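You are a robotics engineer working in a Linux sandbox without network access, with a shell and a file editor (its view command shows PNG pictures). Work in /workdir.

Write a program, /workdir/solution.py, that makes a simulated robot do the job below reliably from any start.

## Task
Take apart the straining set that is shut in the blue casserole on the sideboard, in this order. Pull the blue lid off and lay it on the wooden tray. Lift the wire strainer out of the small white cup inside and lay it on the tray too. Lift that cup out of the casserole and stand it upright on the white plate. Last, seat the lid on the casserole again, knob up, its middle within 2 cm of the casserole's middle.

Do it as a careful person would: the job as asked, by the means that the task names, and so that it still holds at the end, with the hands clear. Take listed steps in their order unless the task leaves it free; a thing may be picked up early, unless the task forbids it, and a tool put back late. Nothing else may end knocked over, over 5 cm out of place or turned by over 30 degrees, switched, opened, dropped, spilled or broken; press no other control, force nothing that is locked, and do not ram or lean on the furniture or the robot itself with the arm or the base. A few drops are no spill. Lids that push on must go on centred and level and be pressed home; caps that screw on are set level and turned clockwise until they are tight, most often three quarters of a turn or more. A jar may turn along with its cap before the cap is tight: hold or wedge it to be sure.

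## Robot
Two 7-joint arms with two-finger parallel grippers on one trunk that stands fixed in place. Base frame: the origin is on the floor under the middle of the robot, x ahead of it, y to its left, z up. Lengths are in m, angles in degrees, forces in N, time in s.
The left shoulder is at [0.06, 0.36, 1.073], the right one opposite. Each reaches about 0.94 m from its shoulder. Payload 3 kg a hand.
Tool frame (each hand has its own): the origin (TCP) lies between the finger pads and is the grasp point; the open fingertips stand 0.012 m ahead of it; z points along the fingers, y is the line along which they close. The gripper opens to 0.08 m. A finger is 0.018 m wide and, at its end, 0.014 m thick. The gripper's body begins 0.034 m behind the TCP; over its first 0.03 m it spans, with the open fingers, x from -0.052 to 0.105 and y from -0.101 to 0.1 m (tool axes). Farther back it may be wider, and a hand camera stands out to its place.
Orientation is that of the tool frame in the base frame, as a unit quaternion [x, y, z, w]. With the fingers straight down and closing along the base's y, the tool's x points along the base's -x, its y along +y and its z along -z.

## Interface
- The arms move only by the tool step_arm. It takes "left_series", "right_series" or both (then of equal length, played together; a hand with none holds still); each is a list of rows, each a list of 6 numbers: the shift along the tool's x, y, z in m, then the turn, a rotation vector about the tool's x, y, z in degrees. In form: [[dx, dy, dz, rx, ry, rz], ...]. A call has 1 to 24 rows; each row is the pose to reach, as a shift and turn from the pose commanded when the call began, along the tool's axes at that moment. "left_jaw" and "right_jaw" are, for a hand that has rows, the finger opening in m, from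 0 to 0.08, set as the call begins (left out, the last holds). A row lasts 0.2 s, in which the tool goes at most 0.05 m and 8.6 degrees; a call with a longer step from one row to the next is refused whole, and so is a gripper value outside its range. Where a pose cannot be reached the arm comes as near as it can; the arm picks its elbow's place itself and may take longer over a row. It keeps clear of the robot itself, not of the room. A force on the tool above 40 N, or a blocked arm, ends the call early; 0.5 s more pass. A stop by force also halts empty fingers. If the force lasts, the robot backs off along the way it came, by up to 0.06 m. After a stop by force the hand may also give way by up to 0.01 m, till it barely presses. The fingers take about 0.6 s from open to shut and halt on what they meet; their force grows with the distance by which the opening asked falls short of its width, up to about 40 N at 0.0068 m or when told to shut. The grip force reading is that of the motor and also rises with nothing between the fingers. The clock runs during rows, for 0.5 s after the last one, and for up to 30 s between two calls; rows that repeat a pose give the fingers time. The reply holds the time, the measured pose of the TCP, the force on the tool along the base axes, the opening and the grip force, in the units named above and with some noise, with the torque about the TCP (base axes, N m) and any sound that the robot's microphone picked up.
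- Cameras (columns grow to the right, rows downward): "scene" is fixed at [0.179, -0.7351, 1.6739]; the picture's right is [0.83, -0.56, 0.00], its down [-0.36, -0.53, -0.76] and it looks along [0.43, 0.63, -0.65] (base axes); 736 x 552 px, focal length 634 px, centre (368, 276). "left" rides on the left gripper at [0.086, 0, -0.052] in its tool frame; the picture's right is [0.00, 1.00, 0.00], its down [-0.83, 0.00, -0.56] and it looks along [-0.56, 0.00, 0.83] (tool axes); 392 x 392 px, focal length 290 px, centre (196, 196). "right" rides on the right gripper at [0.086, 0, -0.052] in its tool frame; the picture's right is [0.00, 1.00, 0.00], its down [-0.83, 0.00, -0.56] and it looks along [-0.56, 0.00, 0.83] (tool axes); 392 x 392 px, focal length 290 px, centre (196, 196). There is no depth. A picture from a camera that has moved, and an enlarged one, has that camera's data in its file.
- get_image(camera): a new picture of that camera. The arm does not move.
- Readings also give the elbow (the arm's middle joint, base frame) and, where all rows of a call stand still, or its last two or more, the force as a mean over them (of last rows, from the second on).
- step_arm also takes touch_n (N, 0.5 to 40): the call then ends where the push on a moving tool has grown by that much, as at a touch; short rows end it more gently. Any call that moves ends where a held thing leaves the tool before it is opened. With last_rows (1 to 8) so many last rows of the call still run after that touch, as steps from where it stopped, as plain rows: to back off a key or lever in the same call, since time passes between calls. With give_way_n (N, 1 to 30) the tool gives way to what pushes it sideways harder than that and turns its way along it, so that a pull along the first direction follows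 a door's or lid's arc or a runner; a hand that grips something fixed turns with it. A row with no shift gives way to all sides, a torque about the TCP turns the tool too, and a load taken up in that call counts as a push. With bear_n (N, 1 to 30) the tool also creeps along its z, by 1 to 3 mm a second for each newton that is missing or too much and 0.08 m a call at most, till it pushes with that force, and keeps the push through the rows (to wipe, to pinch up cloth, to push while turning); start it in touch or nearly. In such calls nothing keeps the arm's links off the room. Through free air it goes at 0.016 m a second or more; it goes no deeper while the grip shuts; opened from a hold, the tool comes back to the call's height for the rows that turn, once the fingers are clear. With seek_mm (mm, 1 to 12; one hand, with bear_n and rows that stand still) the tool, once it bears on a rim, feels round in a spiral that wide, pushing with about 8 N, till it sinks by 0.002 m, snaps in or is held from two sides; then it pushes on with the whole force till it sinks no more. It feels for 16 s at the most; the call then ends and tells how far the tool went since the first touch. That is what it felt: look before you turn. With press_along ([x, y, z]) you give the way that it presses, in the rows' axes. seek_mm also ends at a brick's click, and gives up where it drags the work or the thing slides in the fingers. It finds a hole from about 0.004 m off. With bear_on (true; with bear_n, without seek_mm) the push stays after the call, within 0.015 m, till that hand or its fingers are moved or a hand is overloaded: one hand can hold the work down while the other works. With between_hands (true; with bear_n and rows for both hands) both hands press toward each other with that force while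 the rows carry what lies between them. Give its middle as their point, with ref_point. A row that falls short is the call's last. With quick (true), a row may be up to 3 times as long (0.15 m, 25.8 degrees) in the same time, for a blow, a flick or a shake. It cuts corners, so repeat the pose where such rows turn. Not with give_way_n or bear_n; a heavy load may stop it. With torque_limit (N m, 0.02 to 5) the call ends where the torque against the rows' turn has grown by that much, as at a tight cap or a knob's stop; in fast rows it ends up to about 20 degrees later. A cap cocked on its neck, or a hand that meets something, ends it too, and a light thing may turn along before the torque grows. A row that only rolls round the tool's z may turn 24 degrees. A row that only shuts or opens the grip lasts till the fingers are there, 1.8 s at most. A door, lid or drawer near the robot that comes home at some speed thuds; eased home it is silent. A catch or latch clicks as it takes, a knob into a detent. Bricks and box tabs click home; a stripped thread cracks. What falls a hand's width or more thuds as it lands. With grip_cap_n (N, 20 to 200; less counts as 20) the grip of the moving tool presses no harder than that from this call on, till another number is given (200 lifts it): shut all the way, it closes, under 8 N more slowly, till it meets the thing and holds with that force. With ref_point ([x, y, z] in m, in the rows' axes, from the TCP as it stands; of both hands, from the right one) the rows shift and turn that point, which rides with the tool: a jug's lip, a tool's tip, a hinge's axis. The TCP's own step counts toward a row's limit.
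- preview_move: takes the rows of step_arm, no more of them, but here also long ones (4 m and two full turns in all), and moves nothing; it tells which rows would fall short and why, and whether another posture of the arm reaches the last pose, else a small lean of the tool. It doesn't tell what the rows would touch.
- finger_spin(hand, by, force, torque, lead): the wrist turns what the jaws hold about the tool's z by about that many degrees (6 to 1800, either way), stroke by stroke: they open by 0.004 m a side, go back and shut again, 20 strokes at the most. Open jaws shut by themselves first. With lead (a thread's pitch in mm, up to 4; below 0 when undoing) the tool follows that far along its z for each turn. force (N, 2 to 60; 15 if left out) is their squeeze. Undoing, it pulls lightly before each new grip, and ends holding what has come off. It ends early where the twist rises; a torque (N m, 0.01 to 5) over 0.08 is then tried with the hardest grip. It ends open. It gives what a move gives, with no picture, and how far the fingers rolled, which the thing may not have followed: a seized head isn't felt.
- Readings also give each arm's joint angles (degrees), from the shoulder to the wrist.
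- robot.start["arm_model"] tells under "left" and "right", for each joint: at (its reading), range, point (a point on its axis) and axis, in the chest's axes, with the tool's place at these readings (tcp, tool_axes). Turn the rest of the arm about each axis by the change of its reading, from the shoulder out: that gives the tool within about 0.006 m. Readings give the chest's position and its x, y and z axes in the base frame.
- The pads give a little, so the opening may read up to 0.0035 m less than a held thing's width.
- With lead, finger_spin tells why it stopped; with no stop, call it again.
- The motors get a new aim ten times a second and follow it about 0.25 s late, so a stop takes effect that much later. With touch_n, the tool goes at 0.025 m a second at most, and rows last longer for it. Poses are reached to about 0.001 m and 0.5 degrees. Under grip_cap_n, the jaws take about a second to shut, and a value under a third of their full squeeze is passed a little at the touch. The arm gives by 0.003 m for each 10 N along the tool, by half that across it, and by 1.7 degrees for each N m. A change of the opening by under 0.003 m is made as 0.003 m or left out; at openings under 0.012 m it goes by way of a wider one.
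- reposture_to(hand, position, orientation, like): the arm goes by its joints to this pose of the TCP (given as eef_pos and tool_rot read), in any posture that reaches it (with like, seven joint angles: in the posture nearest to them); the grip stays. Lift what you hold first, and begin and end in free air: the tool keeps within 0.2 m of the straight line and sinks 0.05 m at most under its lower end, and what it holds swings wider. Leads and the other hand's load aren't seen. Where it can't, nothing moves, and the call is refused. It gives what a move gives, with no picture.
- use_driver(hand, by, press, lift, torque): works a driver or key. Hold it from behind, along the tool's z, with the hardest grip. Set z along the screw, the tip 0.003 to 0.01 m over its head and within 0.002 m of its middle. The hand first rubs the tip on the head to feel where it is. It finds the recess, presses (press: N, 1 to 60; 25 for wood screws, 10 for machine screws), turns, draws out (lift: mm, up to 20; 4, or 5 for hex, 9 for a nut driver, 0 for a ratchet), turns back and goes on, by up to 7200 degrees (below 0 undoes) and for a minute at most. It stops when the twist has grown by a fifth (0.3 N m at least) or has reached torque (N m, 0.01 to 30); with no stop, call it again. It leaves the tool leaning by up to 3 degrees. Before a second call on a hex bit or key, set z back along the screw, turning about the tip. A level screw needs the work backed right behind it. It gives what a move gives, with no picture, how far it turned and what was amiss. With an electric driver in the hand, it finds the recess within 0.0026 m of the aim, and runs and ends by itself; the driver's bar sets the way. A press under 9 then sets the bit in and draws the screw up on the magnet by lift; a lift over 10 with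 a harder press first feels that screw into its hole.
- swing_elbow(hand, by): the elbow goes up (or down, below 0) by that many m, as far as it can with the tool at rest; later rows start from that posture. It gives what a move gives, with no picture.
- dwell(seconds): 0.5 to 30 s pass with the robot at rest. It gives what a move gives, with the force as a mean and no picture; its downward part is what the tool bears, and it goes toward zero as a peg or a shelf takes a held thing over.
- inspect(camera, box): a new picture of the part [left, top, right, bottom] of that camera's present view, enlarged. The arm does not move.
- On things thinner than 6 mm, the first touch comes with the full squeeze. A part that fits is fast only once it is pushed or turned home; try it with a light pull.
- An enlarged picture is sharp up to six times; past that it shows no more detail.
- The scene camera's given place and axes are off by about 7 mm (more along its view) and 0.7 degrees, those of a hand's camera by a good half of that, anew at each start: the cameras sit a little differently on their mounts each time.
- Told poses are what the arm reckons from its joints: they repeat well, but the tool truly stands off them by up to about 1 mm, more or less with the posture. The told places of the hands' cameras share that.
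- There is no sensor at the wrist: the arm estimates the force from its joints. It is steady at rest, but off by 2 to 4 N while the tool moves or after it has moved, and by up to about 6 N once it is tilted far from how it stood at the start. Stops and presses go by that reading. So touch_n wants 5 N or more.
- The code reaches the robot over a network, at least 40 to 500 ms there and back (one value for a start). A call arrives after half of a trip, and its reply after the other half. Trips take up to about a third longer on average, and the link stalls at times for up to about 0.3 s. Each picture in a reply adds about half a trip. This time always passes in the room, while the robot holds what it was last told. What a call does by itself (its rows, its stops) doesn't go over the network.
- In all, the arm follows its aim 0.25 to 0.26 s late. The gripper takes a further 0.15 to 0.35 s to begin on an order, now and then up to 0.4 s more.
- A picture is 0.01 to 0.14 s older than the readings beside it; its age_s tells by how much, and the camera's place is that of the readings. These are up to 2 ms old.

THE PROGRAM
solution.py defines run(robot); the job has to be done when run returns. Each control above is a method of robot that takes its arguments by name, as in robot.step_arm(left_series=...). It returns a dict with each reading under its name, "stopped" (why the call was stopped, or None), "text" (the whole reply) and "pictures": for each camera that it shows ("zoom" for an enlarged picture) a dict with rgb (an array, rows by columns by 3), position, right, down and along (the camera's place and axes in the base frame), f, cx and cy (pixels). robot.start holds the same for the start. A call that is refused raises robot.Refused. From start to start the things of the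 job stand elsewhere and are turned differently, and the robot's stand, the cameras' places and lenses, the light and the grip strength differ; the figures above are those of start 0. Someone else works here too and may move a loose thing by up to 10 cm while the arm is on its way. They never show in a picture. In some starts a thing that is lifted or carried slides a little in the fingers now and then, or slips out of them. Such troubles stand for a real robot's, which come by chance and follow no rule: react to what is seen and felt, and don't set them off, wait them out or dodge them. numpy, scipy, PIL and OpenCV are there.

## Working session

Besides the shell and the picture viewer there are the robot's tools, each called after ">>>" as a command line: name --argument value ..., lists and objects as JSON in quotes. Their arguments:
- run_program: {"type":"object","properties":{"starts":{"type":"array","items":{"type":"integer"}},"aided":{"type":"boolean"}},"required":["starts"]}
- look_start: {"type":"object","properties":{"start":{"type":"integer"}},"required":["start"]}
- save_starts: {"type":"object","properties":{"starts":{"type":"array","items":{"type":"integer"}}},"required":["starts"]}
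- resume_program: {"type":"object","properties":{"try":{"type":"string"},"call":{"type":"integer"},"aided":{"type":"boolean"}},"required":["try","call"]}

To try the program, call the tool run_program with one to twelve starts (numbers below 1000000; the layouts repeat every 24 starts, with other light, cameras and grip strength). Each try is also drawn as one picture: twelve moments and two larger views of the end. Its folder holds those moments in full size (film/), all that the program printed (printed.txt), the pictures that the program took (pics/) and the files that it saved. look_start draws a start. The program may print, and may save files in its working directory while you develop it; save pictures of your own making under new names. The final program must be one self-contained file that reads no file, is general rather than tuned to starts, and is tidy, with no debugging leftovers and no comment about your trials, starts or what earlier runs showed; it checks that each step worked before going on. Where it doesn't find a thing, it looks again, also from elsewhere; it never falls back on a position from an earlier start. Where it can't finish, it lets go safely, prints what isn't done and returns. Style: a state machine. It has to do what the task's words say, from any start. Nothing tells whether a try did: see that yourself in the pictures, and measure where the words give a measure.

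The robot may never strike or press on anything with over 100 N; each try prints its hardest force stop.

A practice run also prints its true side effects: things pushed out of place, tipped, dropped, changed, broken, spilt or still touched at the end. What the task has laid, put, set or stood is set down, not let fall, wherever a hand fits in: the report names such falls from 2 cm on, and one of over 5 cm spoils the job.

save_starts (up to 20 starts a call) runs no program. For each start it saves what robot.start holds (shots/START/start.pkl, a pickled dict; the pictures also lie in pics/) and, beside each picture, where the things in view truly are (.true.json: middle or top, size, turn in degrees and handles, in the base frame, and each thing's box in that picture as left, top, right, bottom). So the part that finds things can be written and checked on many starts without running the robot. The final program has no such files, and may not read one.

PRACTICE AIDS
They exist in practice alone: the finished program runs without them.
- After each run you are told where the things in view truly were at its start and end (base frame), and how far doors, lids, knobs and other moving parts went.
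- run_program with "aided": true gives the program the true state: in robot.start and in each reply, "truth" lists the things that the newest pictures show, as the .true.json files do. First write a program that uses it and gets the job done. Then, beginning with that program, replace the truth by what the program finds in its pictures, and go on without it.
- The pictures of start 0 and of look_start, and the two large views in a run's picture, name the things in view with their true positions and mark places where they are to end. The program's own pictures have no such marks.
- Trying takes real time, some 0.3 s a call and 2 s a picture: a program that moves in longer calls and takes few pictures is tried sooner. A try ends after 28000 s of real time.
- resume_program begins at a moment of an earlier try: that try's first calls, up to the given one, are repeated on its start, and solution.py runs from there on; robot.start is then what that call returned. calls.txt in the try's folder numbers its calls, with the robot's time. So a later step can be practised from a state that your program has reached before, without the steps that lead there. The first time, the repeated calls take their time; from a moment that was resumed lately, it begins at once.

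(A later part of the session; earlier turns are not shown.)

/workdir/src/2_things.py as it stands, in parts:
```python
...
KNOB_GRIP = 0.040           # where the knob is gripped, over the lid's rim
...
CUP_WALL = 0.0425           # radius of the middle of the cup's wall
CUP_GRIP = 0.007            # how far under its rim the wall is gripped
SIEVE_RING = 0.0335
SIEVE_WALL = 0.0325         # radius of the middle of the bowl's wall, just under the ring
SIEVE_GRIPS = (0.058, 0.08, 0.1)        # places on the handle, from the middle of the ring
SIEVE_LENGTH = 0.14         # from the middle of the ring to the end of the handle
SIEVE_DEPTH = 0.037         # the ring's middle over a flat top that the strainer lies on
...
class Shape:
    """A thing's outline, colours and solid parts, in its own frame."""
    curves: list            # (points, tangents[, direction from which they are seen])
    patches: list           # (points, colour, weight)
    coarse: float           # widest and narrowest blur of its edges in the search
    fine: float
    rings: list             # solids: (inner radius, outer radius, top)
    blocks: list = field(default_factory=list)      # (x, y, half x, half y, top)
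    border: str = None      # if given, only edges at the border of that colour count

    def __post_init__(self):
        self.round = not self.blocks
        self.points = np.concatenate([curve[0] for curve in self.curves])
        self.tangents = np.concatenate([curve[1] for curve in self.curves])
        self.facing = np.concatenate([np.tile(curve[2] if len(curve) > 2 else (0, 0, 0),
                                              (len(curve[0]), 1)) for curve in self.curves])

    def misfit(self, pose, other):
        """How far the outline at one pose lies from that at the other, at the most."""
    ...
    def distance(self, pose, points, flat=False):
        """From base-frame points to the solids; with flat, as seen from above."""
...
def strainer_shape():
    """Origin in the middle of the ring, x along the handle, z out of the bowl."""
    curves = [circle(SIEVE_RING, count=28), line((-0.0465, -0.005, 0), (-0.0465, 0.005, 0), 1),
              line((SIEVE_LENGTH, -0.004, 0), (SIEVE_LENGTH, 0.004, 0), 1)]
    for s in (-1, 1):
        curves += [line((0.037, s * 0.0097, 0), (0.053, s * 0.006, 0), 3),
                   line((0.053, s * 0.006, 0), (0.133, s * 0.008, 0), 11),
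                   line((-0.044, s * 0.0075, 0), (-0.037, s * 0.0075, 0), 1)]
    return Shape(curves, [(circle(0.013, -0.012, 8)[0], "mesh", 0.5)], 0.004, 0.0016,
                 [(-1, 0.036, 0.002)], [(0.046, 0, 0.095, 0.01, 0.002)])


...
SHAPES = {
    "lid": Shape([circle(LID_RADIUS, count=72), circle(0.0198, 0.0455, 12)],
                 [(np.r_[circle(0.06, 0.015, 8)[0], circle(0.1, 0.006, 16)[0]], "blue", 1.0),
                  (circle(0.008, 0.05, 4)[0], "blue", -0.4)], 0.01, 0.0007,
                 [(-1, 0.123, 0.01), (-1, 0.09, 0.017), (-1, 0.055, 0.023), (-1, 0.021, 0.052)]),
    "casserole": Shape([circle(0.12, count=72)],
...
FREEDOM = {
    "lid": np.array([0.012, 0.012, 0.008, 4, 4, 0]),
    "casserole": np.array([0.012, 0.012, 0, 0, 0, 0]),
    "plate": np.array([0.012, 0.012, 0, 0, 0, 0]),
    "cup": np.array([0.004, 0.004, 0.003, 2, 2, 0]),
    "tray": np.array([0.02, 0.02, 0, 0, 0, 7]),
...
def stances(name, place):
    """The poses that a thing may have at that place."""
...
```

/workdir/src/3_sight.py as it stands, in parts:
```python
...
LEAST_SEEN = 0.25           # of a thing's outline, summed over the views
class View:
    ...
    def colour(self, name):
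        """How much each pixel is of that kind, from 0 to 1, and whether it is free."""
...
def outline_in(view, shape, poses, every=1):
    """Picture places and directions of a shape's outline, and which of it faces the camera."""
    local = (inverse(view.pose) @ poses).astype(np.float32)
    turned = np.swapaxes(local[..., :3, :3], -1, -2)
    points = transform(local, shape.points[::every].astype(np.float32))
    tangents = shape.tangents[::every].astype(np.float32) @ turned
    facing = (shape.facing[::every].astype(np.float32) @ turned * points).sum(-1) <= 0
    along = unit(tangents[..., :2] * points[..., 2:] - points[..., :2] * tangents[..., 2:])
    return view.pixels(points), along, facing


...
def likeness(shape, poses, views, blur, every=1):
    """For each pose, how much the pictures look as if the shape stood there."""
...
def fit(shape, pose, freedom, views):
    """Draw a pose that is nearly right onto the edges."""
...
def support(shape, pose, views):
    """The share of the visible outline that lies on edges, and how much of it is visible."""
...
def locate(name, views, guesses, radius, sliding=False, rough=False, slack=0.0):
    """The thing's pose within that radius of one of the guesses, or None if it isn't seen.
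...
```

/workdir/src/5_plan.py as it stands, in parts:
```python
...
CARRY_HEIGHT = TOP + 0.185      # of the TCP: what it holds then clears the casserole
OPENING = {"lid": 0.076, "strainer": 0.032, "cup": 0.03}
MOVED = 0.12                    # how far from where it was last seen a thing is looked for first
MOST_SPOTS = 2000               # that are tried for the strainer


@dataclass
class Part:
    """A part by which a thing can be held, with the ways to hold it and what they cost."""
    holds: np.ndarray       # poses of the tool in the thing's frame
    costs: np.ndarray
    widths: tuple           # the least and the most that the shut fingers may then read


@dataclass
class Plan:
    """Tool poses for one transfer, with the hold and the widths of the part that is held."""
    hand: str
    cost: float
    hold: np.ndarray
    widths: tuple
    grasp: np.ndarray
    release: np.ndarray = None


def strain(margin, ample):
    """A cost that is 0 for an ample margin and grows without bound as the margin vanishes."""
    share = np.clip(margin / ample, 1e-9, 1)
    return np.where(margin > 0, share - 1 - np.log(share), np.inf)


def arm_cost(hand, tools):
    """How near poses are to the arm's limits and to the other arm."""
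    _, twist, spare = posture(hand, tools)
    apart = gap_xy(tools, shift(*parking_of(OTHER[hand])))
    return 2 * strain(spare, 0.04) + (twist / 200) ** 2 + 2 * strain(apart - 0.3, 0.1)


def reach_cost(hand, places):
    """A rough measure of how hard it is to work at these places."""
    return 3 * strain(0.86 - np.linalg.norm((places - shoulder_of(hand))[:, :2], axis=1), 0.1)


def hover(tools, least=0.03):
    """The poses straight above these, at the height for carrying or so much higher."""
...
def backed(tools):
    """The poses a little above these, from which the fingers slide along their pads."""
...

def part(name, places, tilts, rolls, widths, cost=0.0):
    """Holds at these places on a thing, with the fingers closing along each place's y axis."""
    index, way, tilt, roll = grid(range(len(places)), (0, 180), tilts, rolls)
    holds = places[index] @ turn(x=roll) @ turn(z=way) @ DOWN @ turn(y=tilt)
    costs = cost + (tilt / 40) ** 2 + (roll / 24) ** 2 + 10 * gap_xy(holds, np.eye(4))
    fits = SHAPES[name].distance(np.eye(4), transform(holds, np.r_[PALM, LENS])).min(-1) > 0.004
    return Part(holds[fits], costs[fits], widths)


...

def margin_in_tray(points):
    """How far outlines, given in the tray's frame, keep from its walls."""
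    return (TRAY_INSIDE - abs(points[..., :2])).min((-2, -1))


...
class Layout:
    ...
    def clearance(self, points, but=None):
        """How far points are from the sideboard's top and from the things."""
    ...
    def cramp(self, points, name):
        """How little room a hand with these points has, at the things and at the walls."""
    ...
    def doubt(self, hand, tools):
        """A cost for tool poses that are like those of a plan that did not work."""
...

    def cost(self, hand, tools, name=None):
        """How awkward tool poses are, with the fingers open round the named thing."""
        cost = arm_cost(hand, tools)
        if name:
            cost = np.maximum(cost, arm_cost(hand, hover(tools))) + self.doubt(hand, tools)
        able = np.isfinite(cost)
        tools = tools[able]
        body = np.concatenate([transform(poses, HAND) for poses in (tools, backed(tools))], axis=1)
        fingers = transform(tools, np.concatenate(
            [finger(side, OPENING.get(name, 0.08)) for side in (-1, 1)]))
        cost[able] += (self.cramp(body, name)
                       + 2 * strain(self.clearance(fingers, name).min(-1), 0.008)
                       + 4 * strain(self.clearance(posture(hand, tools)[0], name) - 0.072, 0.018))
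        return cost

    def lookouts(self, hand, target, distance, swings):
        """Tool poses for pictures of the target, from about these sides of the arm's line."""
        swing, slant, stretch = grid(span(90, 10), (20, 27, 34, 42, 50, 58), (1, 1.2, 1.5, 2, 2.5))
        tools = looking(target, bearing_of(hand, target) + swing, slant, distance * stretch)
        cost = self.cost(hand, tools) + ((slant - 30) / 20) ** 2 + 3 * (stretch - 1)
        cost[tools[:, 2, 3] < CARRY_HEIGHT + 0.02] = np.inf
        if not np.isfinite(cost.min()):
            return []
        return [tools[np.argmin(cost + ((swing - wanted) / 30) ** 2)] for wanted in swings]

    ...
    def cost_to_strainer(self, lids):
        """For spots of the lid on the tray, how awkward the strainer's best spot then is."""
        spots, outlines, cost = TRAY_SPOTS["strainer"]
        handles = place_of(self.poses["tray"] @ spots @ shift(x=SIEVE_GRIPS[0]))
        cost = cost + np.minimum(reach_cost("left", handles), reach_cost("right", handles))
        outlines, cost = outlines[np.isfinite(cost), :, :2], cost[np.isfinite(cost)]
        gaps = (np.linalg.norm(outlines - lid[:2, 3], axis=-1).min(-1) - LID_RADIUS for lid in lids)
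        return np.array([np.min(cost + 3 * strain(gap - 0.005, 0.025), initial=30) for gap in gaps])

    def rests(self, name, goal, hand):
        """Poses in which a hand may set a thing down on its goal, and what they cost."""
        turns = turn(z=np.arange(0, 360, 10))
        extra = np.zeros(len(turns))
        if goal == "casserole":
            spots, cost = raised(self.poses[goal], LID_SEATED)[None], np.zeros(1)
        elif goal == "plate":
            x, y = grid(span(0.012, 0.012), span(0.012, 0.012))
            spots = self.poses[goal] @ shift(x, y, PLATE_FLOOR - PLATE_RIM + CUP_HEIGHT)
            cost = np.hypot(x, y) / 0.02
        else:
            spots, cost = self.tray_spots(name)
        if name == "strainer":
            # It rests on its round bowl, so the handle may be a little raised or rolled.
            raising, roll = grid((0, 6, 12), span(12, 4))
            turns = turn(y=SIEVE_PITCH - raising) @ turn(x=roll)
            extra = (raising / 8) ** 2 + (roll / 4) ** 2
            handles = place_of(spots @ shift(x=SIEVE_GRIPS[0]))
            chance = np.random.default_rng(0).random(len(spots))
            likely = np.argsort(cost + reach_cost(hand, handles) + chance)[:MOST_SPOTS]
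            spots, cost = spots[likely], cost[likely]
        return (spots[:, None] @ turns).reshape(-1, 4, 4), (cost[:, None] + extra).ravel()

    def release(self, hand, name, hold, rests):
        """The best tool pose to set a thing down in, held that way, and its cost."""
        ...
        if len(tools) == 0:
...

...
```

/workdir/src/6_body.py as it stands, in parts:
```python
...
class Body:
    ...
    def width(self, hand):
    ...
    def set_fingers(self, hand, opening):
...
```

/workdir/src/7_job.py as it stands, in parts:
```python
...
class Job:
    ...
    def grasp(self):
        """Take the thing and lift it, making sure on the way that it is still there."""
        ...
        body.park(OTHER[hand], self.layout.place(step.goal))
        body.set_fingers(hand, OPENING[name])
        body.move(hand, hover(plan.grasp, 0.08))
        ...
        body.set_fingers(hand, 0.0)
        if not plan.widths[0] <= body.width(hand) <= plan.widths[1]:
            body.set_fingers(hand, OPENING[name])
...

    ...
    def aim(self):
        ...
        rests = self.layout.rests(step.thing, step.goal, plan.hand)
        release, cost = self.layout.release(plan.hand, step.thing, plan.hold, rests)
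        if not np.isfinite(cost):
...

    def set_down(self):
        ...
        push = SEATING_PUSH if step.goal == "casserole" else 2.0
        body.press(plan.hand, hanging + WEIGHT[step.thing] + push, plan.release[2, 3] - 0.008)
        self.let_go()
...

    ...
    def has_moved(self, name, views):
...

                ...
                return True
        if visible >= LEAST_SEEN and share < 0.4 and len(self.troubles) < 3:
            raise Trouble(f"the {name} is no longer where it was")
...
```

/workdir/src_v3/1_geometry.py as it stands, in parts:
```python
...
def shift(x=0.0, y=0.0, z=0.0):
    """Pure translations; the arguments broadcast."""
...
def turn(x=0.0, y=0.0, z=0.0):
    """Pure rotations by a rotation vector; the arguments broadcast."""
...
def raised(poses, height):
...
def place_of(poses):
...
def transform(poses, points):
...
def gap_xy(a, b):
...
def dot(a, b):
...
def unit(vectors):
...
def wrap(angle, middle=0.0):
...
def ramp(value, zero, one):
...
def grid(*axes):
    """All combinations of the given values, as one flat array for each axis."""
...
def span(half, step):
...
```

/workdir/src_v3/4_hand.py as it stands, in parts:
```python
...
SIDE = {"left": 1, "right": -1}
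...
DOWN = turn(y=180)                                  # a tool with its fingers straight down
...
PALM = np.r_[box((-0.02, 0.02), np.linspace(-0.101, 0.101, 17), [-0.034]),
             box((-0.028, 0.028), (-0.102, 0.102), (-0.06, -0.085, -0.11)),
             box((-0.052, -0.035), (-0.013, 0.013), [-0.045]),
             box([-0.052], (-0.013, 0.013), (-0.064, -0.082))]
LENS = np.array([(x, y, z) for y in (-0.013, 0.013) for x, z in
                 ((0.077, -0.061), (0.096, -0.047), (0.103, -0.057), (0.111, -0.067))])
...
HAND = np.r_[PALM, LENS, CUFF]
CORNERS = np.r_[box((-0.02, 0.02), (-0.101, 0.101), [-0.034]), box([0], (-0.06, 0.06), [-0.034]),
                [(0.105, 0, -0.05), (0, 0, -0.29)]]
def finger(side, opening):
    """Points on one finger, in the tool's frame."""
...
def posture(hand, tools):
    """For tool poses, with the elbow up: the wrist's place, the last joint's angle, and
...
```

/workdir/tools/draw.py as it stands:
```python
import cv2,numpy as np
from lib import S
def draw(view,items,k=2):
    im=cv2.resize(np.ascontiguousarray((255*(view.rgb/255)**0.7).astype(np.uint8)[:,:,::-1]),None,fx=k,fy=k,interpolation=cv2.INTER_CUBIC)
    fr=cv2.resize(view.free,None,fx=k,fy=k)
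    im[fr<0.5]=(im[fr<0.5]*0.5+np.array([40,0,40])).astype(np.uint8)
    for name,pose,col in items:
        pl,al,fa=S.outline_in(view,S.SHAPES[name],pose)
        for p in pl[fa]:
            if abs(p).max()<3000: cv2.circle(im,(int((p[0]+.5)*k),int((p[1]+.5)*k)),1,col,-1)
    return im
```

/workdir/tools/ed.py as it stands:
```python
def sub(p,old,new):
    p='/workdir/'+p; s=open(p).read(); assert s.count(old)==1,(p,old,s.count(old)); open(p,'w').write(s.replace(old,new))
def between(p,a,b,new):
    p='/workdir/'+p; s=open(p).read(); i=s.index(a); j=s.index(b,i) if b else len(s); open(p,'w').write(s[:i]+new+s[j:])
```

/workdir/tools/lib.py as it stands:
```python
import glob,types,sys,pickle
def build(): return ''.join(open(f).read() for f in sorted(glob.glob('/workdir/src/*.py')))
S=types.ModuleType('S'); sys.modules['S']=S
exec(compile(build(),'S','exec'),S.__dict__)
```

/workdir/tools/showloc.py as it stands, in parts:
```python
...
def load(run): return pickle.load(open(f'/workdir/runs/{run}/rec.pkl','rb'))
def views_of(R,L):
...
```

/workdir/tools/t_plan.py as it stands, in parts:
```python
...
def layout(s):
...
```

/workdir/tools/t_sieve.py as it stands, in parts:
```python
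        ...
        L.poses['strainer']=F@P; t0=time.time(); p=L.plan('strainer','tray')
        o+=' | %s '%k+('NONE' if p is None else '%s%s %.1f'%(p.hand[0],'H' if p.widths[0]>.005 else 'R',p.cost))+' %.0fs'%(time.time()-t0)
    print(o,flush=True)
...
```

```bash
cd /workdir && python3 - <<'EOF'
import sys; sys.path.insert(0,'tools')
from ed import sub, between
between('src/5_plan.py','OPENING = {','def strain','''MOVED = 0.12                    # how far from where it was last seen a thing is looked for first
MOST_SPOTS = 2000               # that are tried for the strainer


class Grip:
    """A way of taking a thing, in all its variants, as poses of the tool in the thing's frame.

    The fingers shut along the y axis of one of the places. They may come in aside of it or
    rolled against it (takes); the thing lines up with them as they shut (holds).
    """

    def __init__(self, name, places, opening, widths, tilts, rolls=(0,), asides=(0,), cost=0.0):
        self.opening = opening
        self.widths = widths    # the least and the most that the shut fingers may read
        index, way, tilt, roll, aside = grid(range(len(places)), (0, 180), tilts, rolls, asides)
        tools = turn(z=way) @ DOWN @ turn(y=tilt)
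        takes = places[index] @ shift(y=aside) @ turn(x=roll) @ tools
        costs = cost + (tilt / 40) ** 2 + (roll / 12) ** 2 + (aside / 0.02) ** 2
        fits = SHAPES[name].distance(np.eye(4), transform(takes, np.r_[PALM, LENS])).min(-1) > 0.004
        self.takes, self.holds, self.costs = takes[fits], (places[index] @ tools)[fits], costs[fits]


CUP_RIM = shift(0, [CUP_WALL], -CUP_GRIP)
SIEVE_RIM = turn(z=np.r_[-60:61:15, 120:241:15]) @ shift(y=SIEVE_WALL) @ turn(x=-SIEVE_FLARE)
# The hand only just fits into the casserole: wide fingers draw an ill-placed cup to its middle.
GRIPS = {
    "lid": [Grip("lid", shift(z=[KNOB_GRIP]), 0.076, (0.03, 0.046), span(50, 5))],
    "cup": [Grip("cup", CUP_RIM, 0.03, (0.002, 0.012), span(30, 6)),
            Grip("cup", CUP_RIM, 0.068, (0.002, 0.012), span(12, 12), (0, 5), span(0.027, 0.009),
                 cost=2.0)],
    "strainer": [Grip("strainer", SIEVE_RIM, 0.03, (0.002, 0.012), span(45, 9), range(-42, 19, 6)),
                 Grip("strainer", shift(SIEVE_GRIPS, 0, 0.003), 0.032, (0.01, 0.024), span(36, 6),
                      span(12, 4), cost=2.0)],
}


@dataclass
class Plan:
    """Tool poses for one transfer; hold is the tool's pose in the held thing's frame."""
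    hand: str
    grip: Grip
    cost: float
    hold: np.ndarray
    grasp: np.ndarray
    release: np.ndarray = None


''')
between('src/5_plan.py','def part(name','def margin_in_tray','')
between('src/5_plan.py','    def cost(self, hand','    def lookouts','''    def cost(self, hand, tools, name=None, opening=0.08):
        """How awkward tool poses are, with the fingers open round the named thing."""
        cost = arm_cost(hand, tools)
        if name:
            cost = np.maximum(cost, arm_cost(hand, hover(tools))) + self.doubt(hand, tools)
        able = np.isfinite(cost)
        tools = tools[able]
        body = np.concatenate([transform(poses, HAND) for poses in (tools, backed(tools))], axis=1)
        fingers = transform(tools, np.r_[finger(-1, opening), finger(1, opening)])
        cost[able] += (self.cramp(body, name)
                       + 2 * strain(self.clearance(fingers, name).min(-1), 0.008)
                       + 4 * strain(self.clearance(posture(hand, tools)[0], name) - 0.072, 0.018))
        return cost

''')
between('src/5_plan.py','    def release(self',None,'''    def release(self, plan, name, rests):
        """The best tool pose to set a thing down in, held as planned, and its cost."""
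        tools, cost = rests[0] @ plan.hold, rests[1]
        if len(tools) == 0:
            return None, np.inf
        rough = cost + arm_cost(plan.hand, tools) + self.cramp(transform(tools, CORNERS), name)
        likely = np.argsort(rough)[:200]
        tools = tools[likely]
        cost = cost[likely] + self.cost(plan.hand, tools, name, plan.grip.opening)
        return tools[cost.argmin()], cost.min()

    def plan(self, name, goal):
        """The least awkward way to take a thing to its goal, or None if there is none."""
        spins = turn(z=np.arange(0, 360, 6) if SHAPES[name].round else [0])
        options = []
        for hand, grip in product(SIDE, GRIPS[name]):
            grasps = self.poses[name] @ spins @ grip.takes[:, None]
            costs = self.cost(hand, grasps, name, grip.opening) + grip.costs[:, None]
            options += [Plan(hand, grip, cost.min(), hold, tools[cost.argmin()])
                        for hold, tools, cost in zip(grip.holds, grasps, costs)]
        rests = {hand: self.rests(name, goal, hand) for hand in SIDE}
        best, least = None, np.inf
        for option in sorted(options, key=lambda option: option.cost):
            poses, costs = rests[option.hand]
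            cheap = option.cost + costs < least
            option.release, cost = self.release(option, name, (poses[cheap], costs[cheap]))
            if option.cost + cost < least:
                best, least = option, option.cost + cost
        return best


''')
sub('src/5_plan.py','''        handles = place_of(self.poses["tray"] @ spots @ shift(x=SIEVE_GRIPS[0]))
        cost = cost + np.minimum(reach_cost("left", handles), reach_cost("right", handles))
''','''        bowls = place_of(self.poses["tray"] @ spots)
        cost = cost + np.minimum(reach_cost("left", bowls), reach_cost("right", bowls))
''')
sub('src/5_plan.py','''            handles = place_of(spots @ shift(x=SIEVE_GRIPS[0]))
''','')
sub('src/5_plan.py','reach_cost(hand, handles) + chance','reach_cost(hand, place_of(spots)) + chance')
sub('src/2_things.py','''just under the ring
''','''just under the ring
SIEVE_FLARE = 9.0           # how much that wall leans outward
''')
# edge-on views of a flat outline tell nothing
sub('src/2_things.py','''    border: str = None      # if given, only edges at the border of that colour count
''','''    border: str = None      # if given, only edges at the border of that colour count
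    flat: bool = False      # seen edge-on, a flat outline would fit any straight edge
''')
sub('src/2_things.py','[(0.046, 0, 0.095, 0.01, 0.002)])','[(0.046, 0, 0.095, 0.01, 0.002)], flat=True)')
sub('src/3_sight.py','''    along = unit(tangents''','''    if shape.flat:
        facing &= abs(dot(turned[..., 2, :], unit(place_of(local))))[..., None] > 0.35
    along = unit(tangents''')
# job
s=open('src/7_job.py').read()
s=s.replace('OPENING[name])','plan.grip.opening)').replace('self.body.set_fingers(hand, plan.grip.opening)','self.body.set_fingers(hand, self.plan.grip.opening)')
s=s.replace('plan.widths[0] <= body.width(hand) <= plan.widths[1]','plan.grip.widths[0] <= body.width(hand) <= plan.grip.widths[1]')
s=s.replace('self.layout.release(plan.hand, step.thing, plan.hold, rests)','self.layout.release(plan, step.thing, rests)')
s=s.replace('plan.release[2, 3] - 0.008','plan.release[2, 3] - 0.025')
s=s.replace('if visible >= LEAST_SEEN and share < 0.4','if visible > 0.4 and share < 0.4')
open('src/7_job.py','w').write(s)
s=open('tools/t_plan.py').read()
s=s.replace('OPENING[name]','p.grip.opening'); open('tools/t_plan.py','w').write(s)
for f in ('t_sieve','t_floor'):
    s=open(f'tools/{f}.py').read(); open(f'tools/{f}.py','w').write(s.replace('p.widths','p.grip.widths'))
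EOF
cat > tools/t_cup.py <<'EOF'
"""plans for the cup anywhere in the casserole"""
import sys; sys.path.insert(0,'/workdir/tools')
from t_plan import *
rnd=np.random.default_rng(0)
for s in [int(a) for a in sys.argv[1:] if a.isdigit()] or range(24):
    L,F=layout(s); L.poses['lid']=L.poses['strainer']=raised(L.poses['tray'],.02); o='%2d'%s
    for d in (0,.005,.01,.02,.03,.038,.045,.052,.06,.066):
        a=rnd.uniform(0,360); L.poses['cup']=F@turn(z=a)@shift(d,0,.872); p=L.plan('cup','plate')
        o+=' | '+('NONE        ' if p is None else '%s %4.1f %3.0f %1.0f'%(p.hand[0],p.cost,1e3*(gap_xy(p.grasp,L.poses['cup'])-CUP_WALL),abs(np.degrees(np.arcsin(p.grasp[2,1])))))
    print(o,flush=True)
print(resource.getrusage(0).ru_maxrss/1e3,'MB')
EOF
(timeout 560 python3 tools/t_cup.py > /tmp/a.txt 2>&1 & timeout 560 python3 tools/t_sieve.py nominal slid incup lean > /tmp/b.txt 2>&1; wait); cat /tmp/a.txt /tmp/b.txt
```

```text
 0 | NONE         | l 10.3 -27 5 | l  6.7 -27 5 | l  5.3 -18 5 | l  4.8  -9 5 | l  4.6   0 5 | l  2.0  -0 0 | l  2.8  -0 0 | l  5.5  18 0 | l  6.8  27 5
 1 | NONE         | r 10.3 -27 5 | r  6.8 -27 5 | r  5.2 -18 5 | r  4.8  -9 5 | r  4.7   0 5 | r  2.0   0 0 | r  2.9   0 0 | r  5.5  18 0 | r  6.8  27 5
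 2 | NONE         | r 10.3 -27 5 | r  6.8 -27 5 | r  5.3 -18 5 | r  4.8  -9 5 | r  4.7  -0 5 | r  2.0   0 0 | r  3.0   0 0 | r  5.4  18 0 | r  6.8  27 5
 3 | NONE         | r 10.4 -27 5 | r  6.6 -27 5 | r  5.4 -18 5 | r  4.8  -9 5 | r  4.9  -0 5 | r  2.0  -0 0 | r  2.9  -0 0 | r  5.4  18 0 | r  7.1  27 5
 4 | NONE         | l 10.3 -27 5 | l  6.8 -27 5 | l  5.2 -18 5 | l  4.8  -9 5 | l  4.6  -0 5 | l  2.1   0 0 | l  2.8  -0 0 | l  5.5  18 0 | l  6.8  27 5
 5 | NONE         | l 10.3 -27 5 | l  6.6 -27 5 | l  5.3 -18 5 | l  4.7  -9 5 | l  4.7  -0 5 | l  2.0   0 0 | l  2.8  -0 0 | l  5.4  18 0 | l  7.0  27 5
 6 | NONE         | l 10.4 -27 5 | l  6.7 -27 5 | l  5.5 -18 5 | l  4.8  -9 5 | l  4.7   0 5 | l  2.1   0 0 | l  2.9  -0 0 | l  5.4  18 0 | l  7.0  27 5
 7 | NONE         | r 10.4 -27 5 | r  6.7 -27 5 | r  5.9 -27 0 | r  5.4 -18 0 | r  4.6   0 5 | r  1.9   0 0 | r  3.0  -0 0 | r  5.4  18 0 | r  6.8  27 5
 8 | NONE         | l 10.4 -27 5 | l  6.8 -27 5 | l  5.3 -18 5 | l  4.8  -9 5 | l  4.6  -0 5 | l  2.1   0 0 | l  2.8  -0 0 | l  5.6  18 0 | l  6.8  27 5
 9 | NONE         | l 10.3 -27 5 | l  6.7 -27 5 | l  5.2 -18 5 | l  5.4  -9 5 | l  4.9   0 5 | l  2.2   0 0 | l  3.6  -0 0 | l  6.0  18 0 | l  7.4  27 5
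10 | NONE         | l 10.4 -27 5 | l  6.7 -27 5 | l  5.2 -18 5 | l  4.9  -9 5 | l  4.7   0 5 | l  2.0   0 0 | l  3.3   0 0 | l  5.5  18 0 | l  6.8  27 5
11 | NONE         | r 10.3 -27 5 | l  6.8 -27 5 | r  5.2 -18 5 | r  4.9  -9 5 | l  4.8  -0 5 | r  2.0   0 0 | r  3.0  -0 0 | r  5.5  18 0 | r  6.8  27 5
12 | NONE         | l 10.4 -27 5 | l  6.7 -27 5 | l  5.4 -18 5 | l  4.8  -9 5 | l  4.7   0 5 | l  2.0   0 0 | l  2.9   0 0 | l  5.6  18 0 | l  6.8  27 5
13 | NONE         | r 10.3 -27 5 | r  7.1 -27 5 | r  5.2 -18 5 | r  5.0  -9 5 | r  4.9   0 5 | r  2.1  -0 0 | r  3.1   0 0 | r  5.4  18 0 | r  6.9  27 5
14 | NONE         | l 10.6 -27 5 | l  6.9 -27 5 | l  6.2 -27 0 | l  5.4 -18 0 | l  5.2  -9 0 | l  2.5  -0 0 | l  3.0  -0 0 | l  6.0  18 0 | l  7.9  27 5
15 | NONE         | l 10.3 -27 5 | l  6.7 -27 5 | l  5.5 -18 5 | l  4.8  -9 5 | l  4.8   0 5 | l  2.0   0 0 | l  3.1   0 0 | l  5.4  18 0 | l  6.9  27 5
16 | NONE         | l 10.3 -27 5 | l  6.7 -27 5 | l  5.2 -18 5 | l  4.7  -9 5 | l  4.6   0 5 | l  2.0   0 0 | r  2.8   0 0 | l  5.4  18 0 | l  6.8  27 5
17 | NONE         | l 10.4 -27 5 | l  6.8 -27 5 | l  5.8 -18 5 | l  5.4 -18 0 | l  4.9   0 5 | l  2.3  -0 0 | l  3.0  -0 0 | l  6.2  18 0 | l  7.3  27 5
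18 | NONE         | l 10.3 -27 5 | l  6.8 -27 5 | l  5.4 -18 5 | l  4.9  -9 5 | l  4.8   0 5 | l  2.0   0 0 | r  2.8  -0 0 | l  5.4  18 0 | l  6.8  27 5
19 | NONE         | l 10.6 -27 5 | l  7.0 -27 5 | l  5.3 -18 5 | l  5.1  -9 5 | l  4.7   0 5 | l  2.3   0 0 | l  2.8  -0 0 | l  5.7  18 0 | l  6.9  27 5
20 | NONE         | l 10.3 -27 5 | l  6.8 -27 5 | l  6.0 -27 0 | l  4.8  -9 5 | l  4.6  -0 5 | l  2.1   0 0 | l  3.0  -0 0 | l  5.4  18 0 | l  6.8  27 5
21 | NONE         | l 10.4 -27 5 | l  6.7 -27 5 | l  5.2 -18 5 | l  4.9  -9 5 | l  4.6   0 5 | l  2.0  -0 0 | l  2.8  -0 0 | l  5.4  18 0 | l  6.8  27 5
22 | NONE         | r 10.3 -27 5 | r  6.6 -27 5 | r  5.2 -18 5 | r  4.8  -9 5 | r  4.6   0 5 | r  2.0  -0 0 | r  2.9  -0 0 | r  5.4  18 0 | r  6.9  27 5
23 | NONE         | l 10.4 -27 5 | l  6.8 -27 5 | l  5.3 -18 5 | r  4.8  -9 5 | l  4.6  -0 5 | l  2.1   0 0 | r  2.8  -0 0 | l  5.4  18 0 | r  6.8  27 5
346.732 MB
 0 | nominal rR 0.1 1s | slid rR 0.2 1s | incup rH 5.5 1s | lean rH 12.5 1s
 1 | nominal rR 0.1 1s | slid rR 0.2 1s | incup rR 4.9 1s | lean rH 12.6 1s
 2 | nominal rR 0.2 1s | slid rR 0.1 1s | incup rH 5.5 1s | lean rH 12.6 0s
 3 | nominal rR 0.1 1s | slid rR 0.2 1s | incup rH 5.3 1s | lean rH 12.6 1s
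 4 | nominal rR 0.1 1s | slid rR 0.1 1s | incup rH 5.1 1s | lean rH 12.8 1s
 5 | nominal rR 0.6 2s | slid rR 0.5 1s | incup rR 5.0 2s | lean rH 13.1 1s
 6 | nominal rR 0.1 1s | slid rR 0.1 1s | incup rH 5.6 1s | lean rH 12.9 1s
 7 | nominal rR 0.1 1s | slid rR 0.1 1s | incup rR 4.9 1s | lean rH 12.9 1s
 8 | nominal rR 0.1 1s | slid rR 0.1 1s | incup rR 4.9 1s | lean rH 12.8 1s
 9 | nominal rR 0.1 1s | slid rR 0.1 1s | incup rR 4.9 1s | lean rH 12.9 1s
10 | nominal rR 0.1 1s | slid rR 0.1 1s | incup rR 5.3 1s | lean rH 12.9 1s
11 | nominal rR 0.1 1s | slid rR 0.1 1s | incup rH 5.6 1s | lean rH 12.6 1s
12 | nominal rR 0.1 1s | slid rR 0.2 1s | incup rR 4.9 1s | lean rH 12.8 1s
13 | nominal rR 0.1 1s | slid rR 0.1 1s | incup rR 4.9 1s | lean rH 12.9 1s
14 | nominal rR 0.1 1s | slid rR 0.1 1s | incup rH 5.2 1s | lean rH 12.6 1s
15 | nominal rR 0.1 1s | slid rR 0.1 1s | incup rH 5.5 1s | lean rH 12.8 1s
16 | nominal rR 0.1 1s | slid rR 0.1 1s | incup rR 4.9 1s | lean rH 12.6 1s
17 | nominal rR 0.1 1s | slid rR 0.1 1s | incup rH 5.2 1s | lean rH 12.6 1s
18 | nominal rR 0.1 1s | slid rR 0.2 1s | incup rR 4.9 1s | lean rH 12.6 1s
19 | nominal rR 0.1 1s | slid rR 0.1 1s | incup rH 5.5 1s | lean rH 12.5 1s
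20 | nominal rR 0.3 6s | slid rR 0.3 4s | incup rH 5.5 1s | lean rH 12.5 1s
21 | nominal rR 0.6 2s | slid rR 0.5 2s | incup rR 4.9 2s | lean rH 13.0 1s
22 | nominal rR 0.1 1s | slid rR 0.1 1s | incup rR 4.9 1s | lean rH 12.9 1s
23 | nominal rR 0.1 1s | slid rR 0.1 1s | incup rR 4.9 1s | lean rH 12.8 1s
294.884 MB
```

```bash
cd /workdir && python3 - <<'EOF'
import sys; sys.path.insert(0,'tools')
from ed import sub, between
sub('src/5_plan.py','''        fingers = transform(tools, np.r_[finger(-1, opening), finger(1, opening)])
''','''        fingers = transform(tools, np.concatenate(
            [finger(side, width) for side in (-1, 1) for width in (0.006, opening)]))
''')
EOF
cat > tools/t_relocate.py <<'EOF'
"""t_relocate.py name run... : redo the full-freedom locates of a thing"""
import sys,time; sys.path.insert(0,'/workdir/tools')
from showloc import *
TN={"lid":"casserole lid","strainer":"tea strainer","cup":"ramekin"}
name=sys.argv[1]; last={}; _s=S.search
def search(*a,**k): last['r']=_s(*a,**k); return last['r']
S.search=search
for run in sys.argv[2:]:
    R=load(run); n=0
    for L in R['locates']:
        if L['name']==name and not L['k'] and L['radius']>=MOVED and n<7:
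            V=views_of(R,L); t0=time.time(); n+=1
            p=locate(name,V,stances(name,place_of(L['guesses'][0])),L['radius']); T=L['truth'].get(TN[name]); ok=p is not None
            if not ok: p=last['r'][0]
            e=Rotation.from_matrix(p[:3,:3]).as_euler('ZYX',degrees=True)
            c=place_of(p@shift({'strainer':.047}.get(name,0),0,{'strainer':0,'cup':-.023,'lid':.0205}[name]))
            print(run,L['views'][0],'ok  ' if ok else 'MISS','sc %.2f sup %.2f seen %.2f'%(last['r'][1],*support(SHAPES[name],p,V)),e.round(0),'err',(1e3*(c-T['centre'])).round(0),'tilt',T['tilt'],'%.0fs'%(time.time()-t0),flush=True)
EOF
(timeout 570 python3 tools/t_relocate.py strainer 014_start14 014_start13 014_start15 013_start9 007_start1 007_start20 007_start3 007_start4 > /tmp/a.txt 2>&1 & timeout 570 python3 tools/t_relocate.py strainer 014_start16 014_start17 008_start8 008_start4 008_start5 008_start6 008_start7 008_start20 > /tmp/b.txt 2>&1; wait); cat /tmp/a.txt /tmp/b.txt
```

```text
014_start14 31 ok   sc 0.85 sup 0.77 seen 3.00 [91. 21. -5.] err [ 1. -0. -3.] tilt 8 3s
014_start14 38 MISS sc 0.65 sup 0.37 seen 2.00 [130.  -1. -82.] err [ -22. -103.   -5.] tilt 9 3s
014_start14 41 MISS sc 0.70 sup 0.47 seen 1.00 [ 54.   8. -92.] err [  1.  76. -37.] tilt 9 13s
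014_start14 44 MISS sc 0.82 sup 0.63 seen 1.00 [ 55.  16. -90.] err [  8.  82. -55.] tilt 9 13s
014_start14 47 MISS sc 0.71 sup 0.49 seen 0.62 [-175.   14.   75.] err [ 177. -459.  -36.] tilt 9 13s
014_start14 53 MISS sc 0.84 sup 0.66 seen 0.58 [-98.  -4. -23.] err [262. 394. -59.] tilt 9 13s
014_start14 61 MISS sc 0.79 sup 0.38 seen 2.00 [-84. -16. -12.] err [110. 404. -57.] tilt 9 3s
014_start13 31 ok   sc 1.15 sup 0.73 seen 3.00 [90. 22. -7.] err [-1. -1.  0.] tilt 8 3s
014_start13 38 ok   sc 1.08 sup 0.84 seen 3.00 [91. 22. -6.] err [-1. -2.  1.] tilt 8 3s
014_start13 49 ok   sc 0.92 sup 0.83 seen 3.00 [68. 12. -4.] err [-0. -0. -0.] tilt 3 3s
014_start13 95 ok   sc 0.94 sup 0.85 seen 3.00 [68. 13. -4.] err [-0.  0. -1.] tilt 3 3s
014_start15 31 ok   sc 0.94 sup 0.76 seen 3.00 [90. 21. -8.] err [ 0. -1. -1.] tilt 8 3s
014_start15 38 ok   sc 0.68 sup 0.81 seen 3.00 [ 96.  22. -10.] err [-2. -2.  3.] tilt 7 3s
014_start15 49 ok   sc 0.78 sup 0.84 seen 3.00 [148.  15.   4.] err [-1. -1.  2.] tilt 3 3s
014_start15 90 ok   sc 0.79 sup 0.86 seen 3.00 [148.  16.   2.] err [-2. -0.  2.] tilt 3 3s
013_start9 0 ok   sc 0.89 sup 0.80 seen 3.00 [82. 23. -6.] err [-0.  0. -1.] tilt 9 3s
013_start9 11 ok   sc 0.76 sup 0.81 seen 3.00 [-27.  14.   3.] err [ 1.  0. -1.] tilt 3 3s
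007_start1 26 ok   sc 1.04 sup 0.81 seen 3.00 [90. 22. -9.] err [-1. -1.  0.] tilt 8 3s
007_start1 36 ok   sc 0.91 sup 0.90 seen 3.00 [134.  16.   1.] err [-1.  2.  1.] tilt 3 3s
007_start1 89 ok   sc 0.91 sup 0.91 seen 3.00 [134.  16.  -3.] err [-2.  2.  1.] tilt 3 3s
007_start20 69 ok   sc 1.07 sup 0.80 seen 3.00 [134.  22.  -5.] err [ 1. -0.  2.] tilt 8 3s
007_start20 78 ok   sc 0.94 sup 0.86 seen 3.00 [135.  22.  -4.] err [ 0.  1. -1.] tilt 8 3s
007_start20 88 ok   sc 1.01 sup 0.86 seen 3.00 [-40.  11.   2.] err [1. 1. 2.] tilt 3 3s
007_start3 29 ok   sc 1.11 sup 0.71 seen 3.00 [90. 22. -8.] err [ 1.  1. -5.] tilt 8 3s
007_start3 34 ok   sc 1.08 sup 0.82 seen 3.00 [90. 22. -7.] err [-1. -1.  2.] tilt 8 3s
007_start3 44 ok   sc 0.97 sup 0.81 seen 3.00 [11. 13. -6.] err [ 4.  1. -2.] tilt 3 3s
007_start3 97 ok   sc 0.96 sup 0.85 seen 3.00 [11. 13. -6.] err [ 4.  1. -1.] tilt 3 3s
007_start4 26 ok   sc 1.07 sup 0.78 seen 3.00 [90. 21. -3.] err [ 0.  0. -4.] tilt 8 3s
007_start4 33 ok   sc 1.16 sup 0.92 seen 3.00 [58. 13. -3.] err [-1.  0. -0.] tilt 3 3s
007_start4 70 ok   sc 1.11 sup 0.92 seen 3.00 [58. 13. -4.] err [ 0.  1. -2.] tilt 3 3s
014_start16 31 ok   sc 1.07 sup 0.74 seen 3.00 [ 90.  21. -11.] err [-0. -1. -2.] tilt 8 3s
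014_start16 38 ok   sc 0.97 sup 0.84 seen 3.00 [92. 23. -4.] err [-2. -1.  2.] tilt 9 3s
014_start16 45 ok   sc 0.75 sup 0.59 seen 3.00 [96. 10.  9.] err [ 2. -1. -7.] tilt 62 3s
014_start16 56 ok   sc 0.91 sup 0.84 seen 3.00 [-142.   14.    8.] err [-0.  1.  0.] tilt 3 3s
014_start16 109 ok   sc 0.91 sup 0.83 seen 3.00 [-142.   14.    8.] err [-0.  1.  0.] tilt 3 3s
014_start17 31 ok   sc 0.97 sup 0.76 seen 3.00 [90. 20. -7.] err [-0. -0.  0.] tilt 8 3s
014_start17 38 ok   sc 0.87 sup 0.83 seen 3.00 [93. 23. -3.] err [-1.  0. -0.] tilt 9 3s
014_start17 49 ok   sc 0.88 sup 0.89 seen 3.00 [-33.  13.   4.] err [1. 1. 1.] tilt 3 3s
008_start8 30 ok   sc 1.10 sup 0.74 seen 3.00 [90. 21. -1.] err [ 0.  1. -2.] tilt 8 3s
008_start8 41 ok   sc 1.08 sup 0.83 seen 2.00 [ 30.  12. -82.] err [-1. -1. -2.] tilt 77 3s
008_start8 44 MISS sc 1.02 sup 0.40 seen 1.00 [-46.  19.   5.] err [ 13. -75.  31.] tilt 77 13s
008_start8 50 MISS sc 0.81 sup 0.42 seen 1.00 [128.  15. -82.] err [ 84. 346.  17.] tilt 77 13s
008_start8 53 ok   sc 0.99 sup 0.70 seen 1.00 [ 33.   8. -78.] err [ 1.  5. 11.] tilt 77 13s
008_start8 56 MISS sc 0.93 sup 0.59 seen 1.32 [-80.  14. -61.] err [400. 968. -14.] tilt 77 13s
008_start8 64 MISS sc 0.90 sup 0.36 seen 3.00 [-92.   4. -21.] err [431. 995. -39.] tilt 77 3s
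008_start4 30 ok   sc 1.07 sup 0.76 seen 3.00 [90. 20. -5.] err [-0.  0. -4.] tilt 8 3s
008_start4 41 ok   sc 1.15 sup 0.92 seen 3.00 [60. 13. -4.] err [ 0. -0. -2.] tilt 3 3s
008_start4 75 ok   sc 1.11 sup 0.91 seen 3.00 [60. 13. -4.] err [ 0.  0. -3.] tilt 3 3s
008_start5 44 ok   sc 1.03 sup 0.77 seen 3.00 [136.  21.  -5.] err [2. 0. 2.] tilt 8 3s
008_start5 55 ok   sc 0.87 sup 0.79 seen 3.00 [-74.  14.   8.] err [0. 0. 2.] tilt 3 3s
008_start5 105 ok   sc 0.86 sup 0.74 seen 3.00 [-75.  13.   6.] err [-1.  0.  3.] tilt 3 3s
008_start6 30 ok   sc 0.76 sup 0.75 seen 3.00 [91. 21. -6.] err [-0. -1. -0.] tilt 8 3s
008_start6 41 ok   sc 0.79 sup 0.77 seen 3.00 [ 19.  15. -12.] err [-1.  0.  0.] tilt 3 3s
008_start6 75 ok   sc 0.76 sup 0.77 seen 3.00 [17. 17. -7.] err [1. 2. 1.] tilt 3 3s
008_start7 30 ok   sc 0.69 sup 0.76 seen 3.00 [90. 22. -9.] err [-0. -2. -0.] tilt 8 3s
008_start7 41 ok   sc 0.57 sup 0.72 seen 3.00 [ 14.  12. -11.] err [ 2.  0. -2.] tilt 3 3s
008_start7 75 ok   sc 0.61 sup 0.76 seen 3.00 [ 14.  13. -10.] err [ 2.  0. -1.] tilt 3 3s
008_start20 44 ok   sc 1.07 sup 0.77 seen 3.00 [135.  21.  -6.] err [0. 1. 2.] tilt 8 3s
008_start20 55 ok   sc 1.02 sup 0.88 seen 3.00 [-47.  14.   3.] err [0. 0. 2.] tilt 3 3s
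008_start20 97 ok   sc 1.02 sup 0.85 seen 3.00 [-47.  13.   4.] err [0. 2. 1.] tilt 3 3s
```

```bash
cd /workdir && cat > tools/t_rank.py <<'EOF'
"""where the true strainer ranks among the seeds, and its edge and mesh scores against the best false one"""
import sys,time,copy; sys.path.insert(0,'/workdir/tools')
from showloc import *
sh=SHAPES['strainer']; bare=copy.copy(sh); bare.patches=[]
def parts(P,V,blur):
    e=likeness(bare,P,V,blur); return e,(likeness(sh,P,V,blur)-e)/sh.patches[0][2]
for a in sys.argv[1:]:
    run,first=a.split(':'); R=load(run)
    L=[L for L in R['locates'] if L['name']=='strainer' and L['views'][0]==int(first)][0]; V=views_of(R,L); T=L['truth']['tea strainer']
    G=stances('strainer',place_of(L['guesses'][0])); x,y=grid(*[span(.12,.0075)]*2); near=np.hypot(x,y)<=.125
    seeds=(shift(x[near],y[near])[:,None]@G).reshape(-1,4,4); sc=likeness(sh,seeds,V,sh.coarse,every=2)
    true=(np.linalg.norm(place_of(seeds@shift(.047))-T['centre'],axis=1)<.012)&(abs(wrap(np.degrees(np.arctan2(seeds[:,1,0],seeds[:,0,0]))-T['yaw']-180))<9)
    s2=sc.copy(); rank=0
    while not true[s2.argmax()] and rank<60:
        s2[np.linalg.norm(place_of(seeds)-place_of(seeds[s2.argmax()]),axis=1)<.012]=-9; rank+=1
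    bt=seeds[true][sc[true].argmax()]; bf=seeds[~true][sc[~true].argmax()]
    pt,st=search(sh,bt[None],FREEDOM['strainer'],V); pt=fit(sh,pt,FREEDOM['strainer'],V)
    far=np.linalg.norm(place_of(seeds)-place_of(bt),axis=1)>.035; bf=seeds[far][sc[far].argmax()]
    pf,sf=search(sh,seeds[far],FREEDOM['strainer'],V)
    e,m=parts(np.array([bt,bf]),V,sh.coarse); e2,m2=parts(np.array([pt,pf]),V,.002)
    print(a,'rank',rank,'| seed true e %.2f m %.2f false e %.2f m %.2f | fine true e %.2f m %.2f sup %.2f false e %.2f m %.2f sup %.2f'%(e[0],m[0],e[1],m[1],e2[0],m2[0],support(sh,pt,V)[0],e2[1],m2[1],support(sh,fit(sh,pf,FREEDOM['strainer'],V),V)[0]),'grain %.5f'%V[0].grain,flush=True)
EOF
(timeout 570 python3 tools/t_rank.py 014_start14:31 014_start14:38 014_start14:41 014_start14:44 014_start15:38 014_start15:49 014_start16:45 013_start9:0 > /tmp/a.txt 2>&1 & timeout 570 python3 tools/t_rank.py 008_start7:30 008_start7:41 008_start6:30 008_start6:41 008_start8:41 008_start4:30 014_start13:31 > /tmp/b.txt 2>&1; wait); cat /tmp/a.txt /tmp/b.txt
```

```text
014_start14:31 rank 0 | seed true e 0.61 m 0.45 false e 0.25 m 0.63 | fine true e 0.58 m 0.52 sup 0.74 false e 0.48 m 0.48 sup 0.76 grain 0.00026
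014_start14:38 rank 0 | seed true e 0.53 m 0.25 false e 0.44 m 0.37 | fine true e 0.45 m 0.21 sup 0.80 false e 0.39 m 0.49 sup 0.00 grain 0.00026
014_start14:41 rank 4 | seed true e 0.40 m 0.24 false e 0.24 m 0.71 | fine true e 0.46 m 0.23 sup 0.74 false e 0.38 m 0.65 sup 0.00 grain 0.00040
014_start14:44 rank 22 | seed true e 0.35 m 0.28 false e 0.36 m 0.75 | fine true e 0.42 m 0.21 sup 0.78 false e 0.39 m 0.87 sup 0.00 grain 0.00019
014_start15:38 rank 0 | seed true e 0.48 m 0.33 false e 0.43 m 0.34 | fine true e 0.49 m 0.34 sup 0.81 false e 0.32 m 0.63 sup 0.00 grain 0.00045
014_start15:49 rank 0 | seed true e 0.55 m 0.46 false e 0.37 m 0.40 | fine true e 0.55 m 0.46 sup 0.83 false e 0.53 m 0.49 sup 0.83 grain 0.00034
014_start16:45 rank 0 | seed true e 0.34 m 0.91 false e 0.37 m 0.59 | fine true e 0.28 m 0.91 sup 0.58 false e 0.25 m 0.91 sup 0.52 grain 0.00031
013_start9:0 rank 0 | seed true e 0.49 m 0.73 false e 0.30 m 0.79 | fine true e 0.52 m 0.75 sup 0.79 false e 0.52 m 0.74 sup 0.81 grain 0.00033
008_start7:30 rank 0 | seed true e 0.60 m 0.25 false e 0.32 m 0.31 | fine true e 0.52 m 0.31 sup 0.76 false e 0.53 m 0.31 sup 0.77 grain 0.00045
008_start7:41 rank 0 | seed true e 0.58 m 0.09 false e 0.43 m 0.17 | fine true e 0.48 m 0.13 sup 0.72 false e 0.50 m 0.13 sup 0.72 grain 0.00057
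008_start6:30 rank 0 | seed true e 0.59 m 0.43 false e 0.30 m 0.44 | fine true e 0.59 m 0.46 sup 0.77 false e 0.60 m 0.45 sup 0.77 grain 0.00037
008_start6:41 rank 0 | seed true e 0.69 m 0.38 false e 0.46 m 0.48 | fine true e 0.55 m 0.41 sup 0.76 false e 0.43 m 0.45 sup 0.73 grain 0.00041
008_start8:41 rank 9 | seed true e 0.43 m 0.90 false e 0.41 m 0.79 | fine true e 0.60 m 0.93 sup 0.85 false e 0.32 m 0.88 sup 0.46 grain 0.00010
008_start4:30 rank 0 | seed true e 0.58 m 0.95 false e 0.39 m 0.84 | fine true e 0.59 m 0.95 sup 0.76 false e 0.55 m 0.95 sup 0.78 grain 0.00016
014_start13:31 rank 0 | seed true e 0.68 m 0.91 false e 0.32 m 0.90 | fine true e 0.66 m 0.93 sup 0.73 false e 0.68 m 0.93 sup 0.74 grain 0.00016
```

```bash
cd /workdir && cat > /tmp/mesh.py <<'EOF'
import sys; sys.path.insert(0,'/workdir/tools')
from showloc import *
ims=[]
for a in '014_start14:38 014_start14:44 008_start7:41 014_start15:38 008_start6:41 008_start4:30'.split():
    run,first=a.split(':'); R=load(run)
    L=[L for L in R['locates'] if L['name']=='strainer' and L['views'][0]==int(first)][0]; v=views_of(R,L)[1]
    old=v.colour('mesh')[...,0]
    tone=np.sqrt(v.rgb.astype(np.float32).mean(-1)/255)
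    rough=abs(cv2.GaussianBlur(tone,(0,0),.7)-cv2.GaussianBlur(tone,(0,0),1.6))
    k=np.quantile(rough,.5)
    med=cv2.medianBlur((rough/k*20).clip(0,255).astype(np.uint8),15)/20
    e=cv2.medianBlur((np.sqrt(v.energy/v.grain)*50).clip(0,255).astype(np.uint8),15)/50
    g=lambda m:cv2.cvtColor((m*255).astype(np.uint8),cv2.COLOR_GRAY2BGR)
    ims.append(cv2.resize(np.vstack([v.rgb[...,::-1],g(old),g(ramp(med,1,5)),g(ramp(e,.4,1.6))]),None,fx=.65,fy=.65,interpolation=cv2.INTER_AREA))
cv2.imwrite('/workdir/view/m.png',np.hstack(ims))
EOF
python3 /tmp/mesh.py && echo ok
```

```text
ok
```

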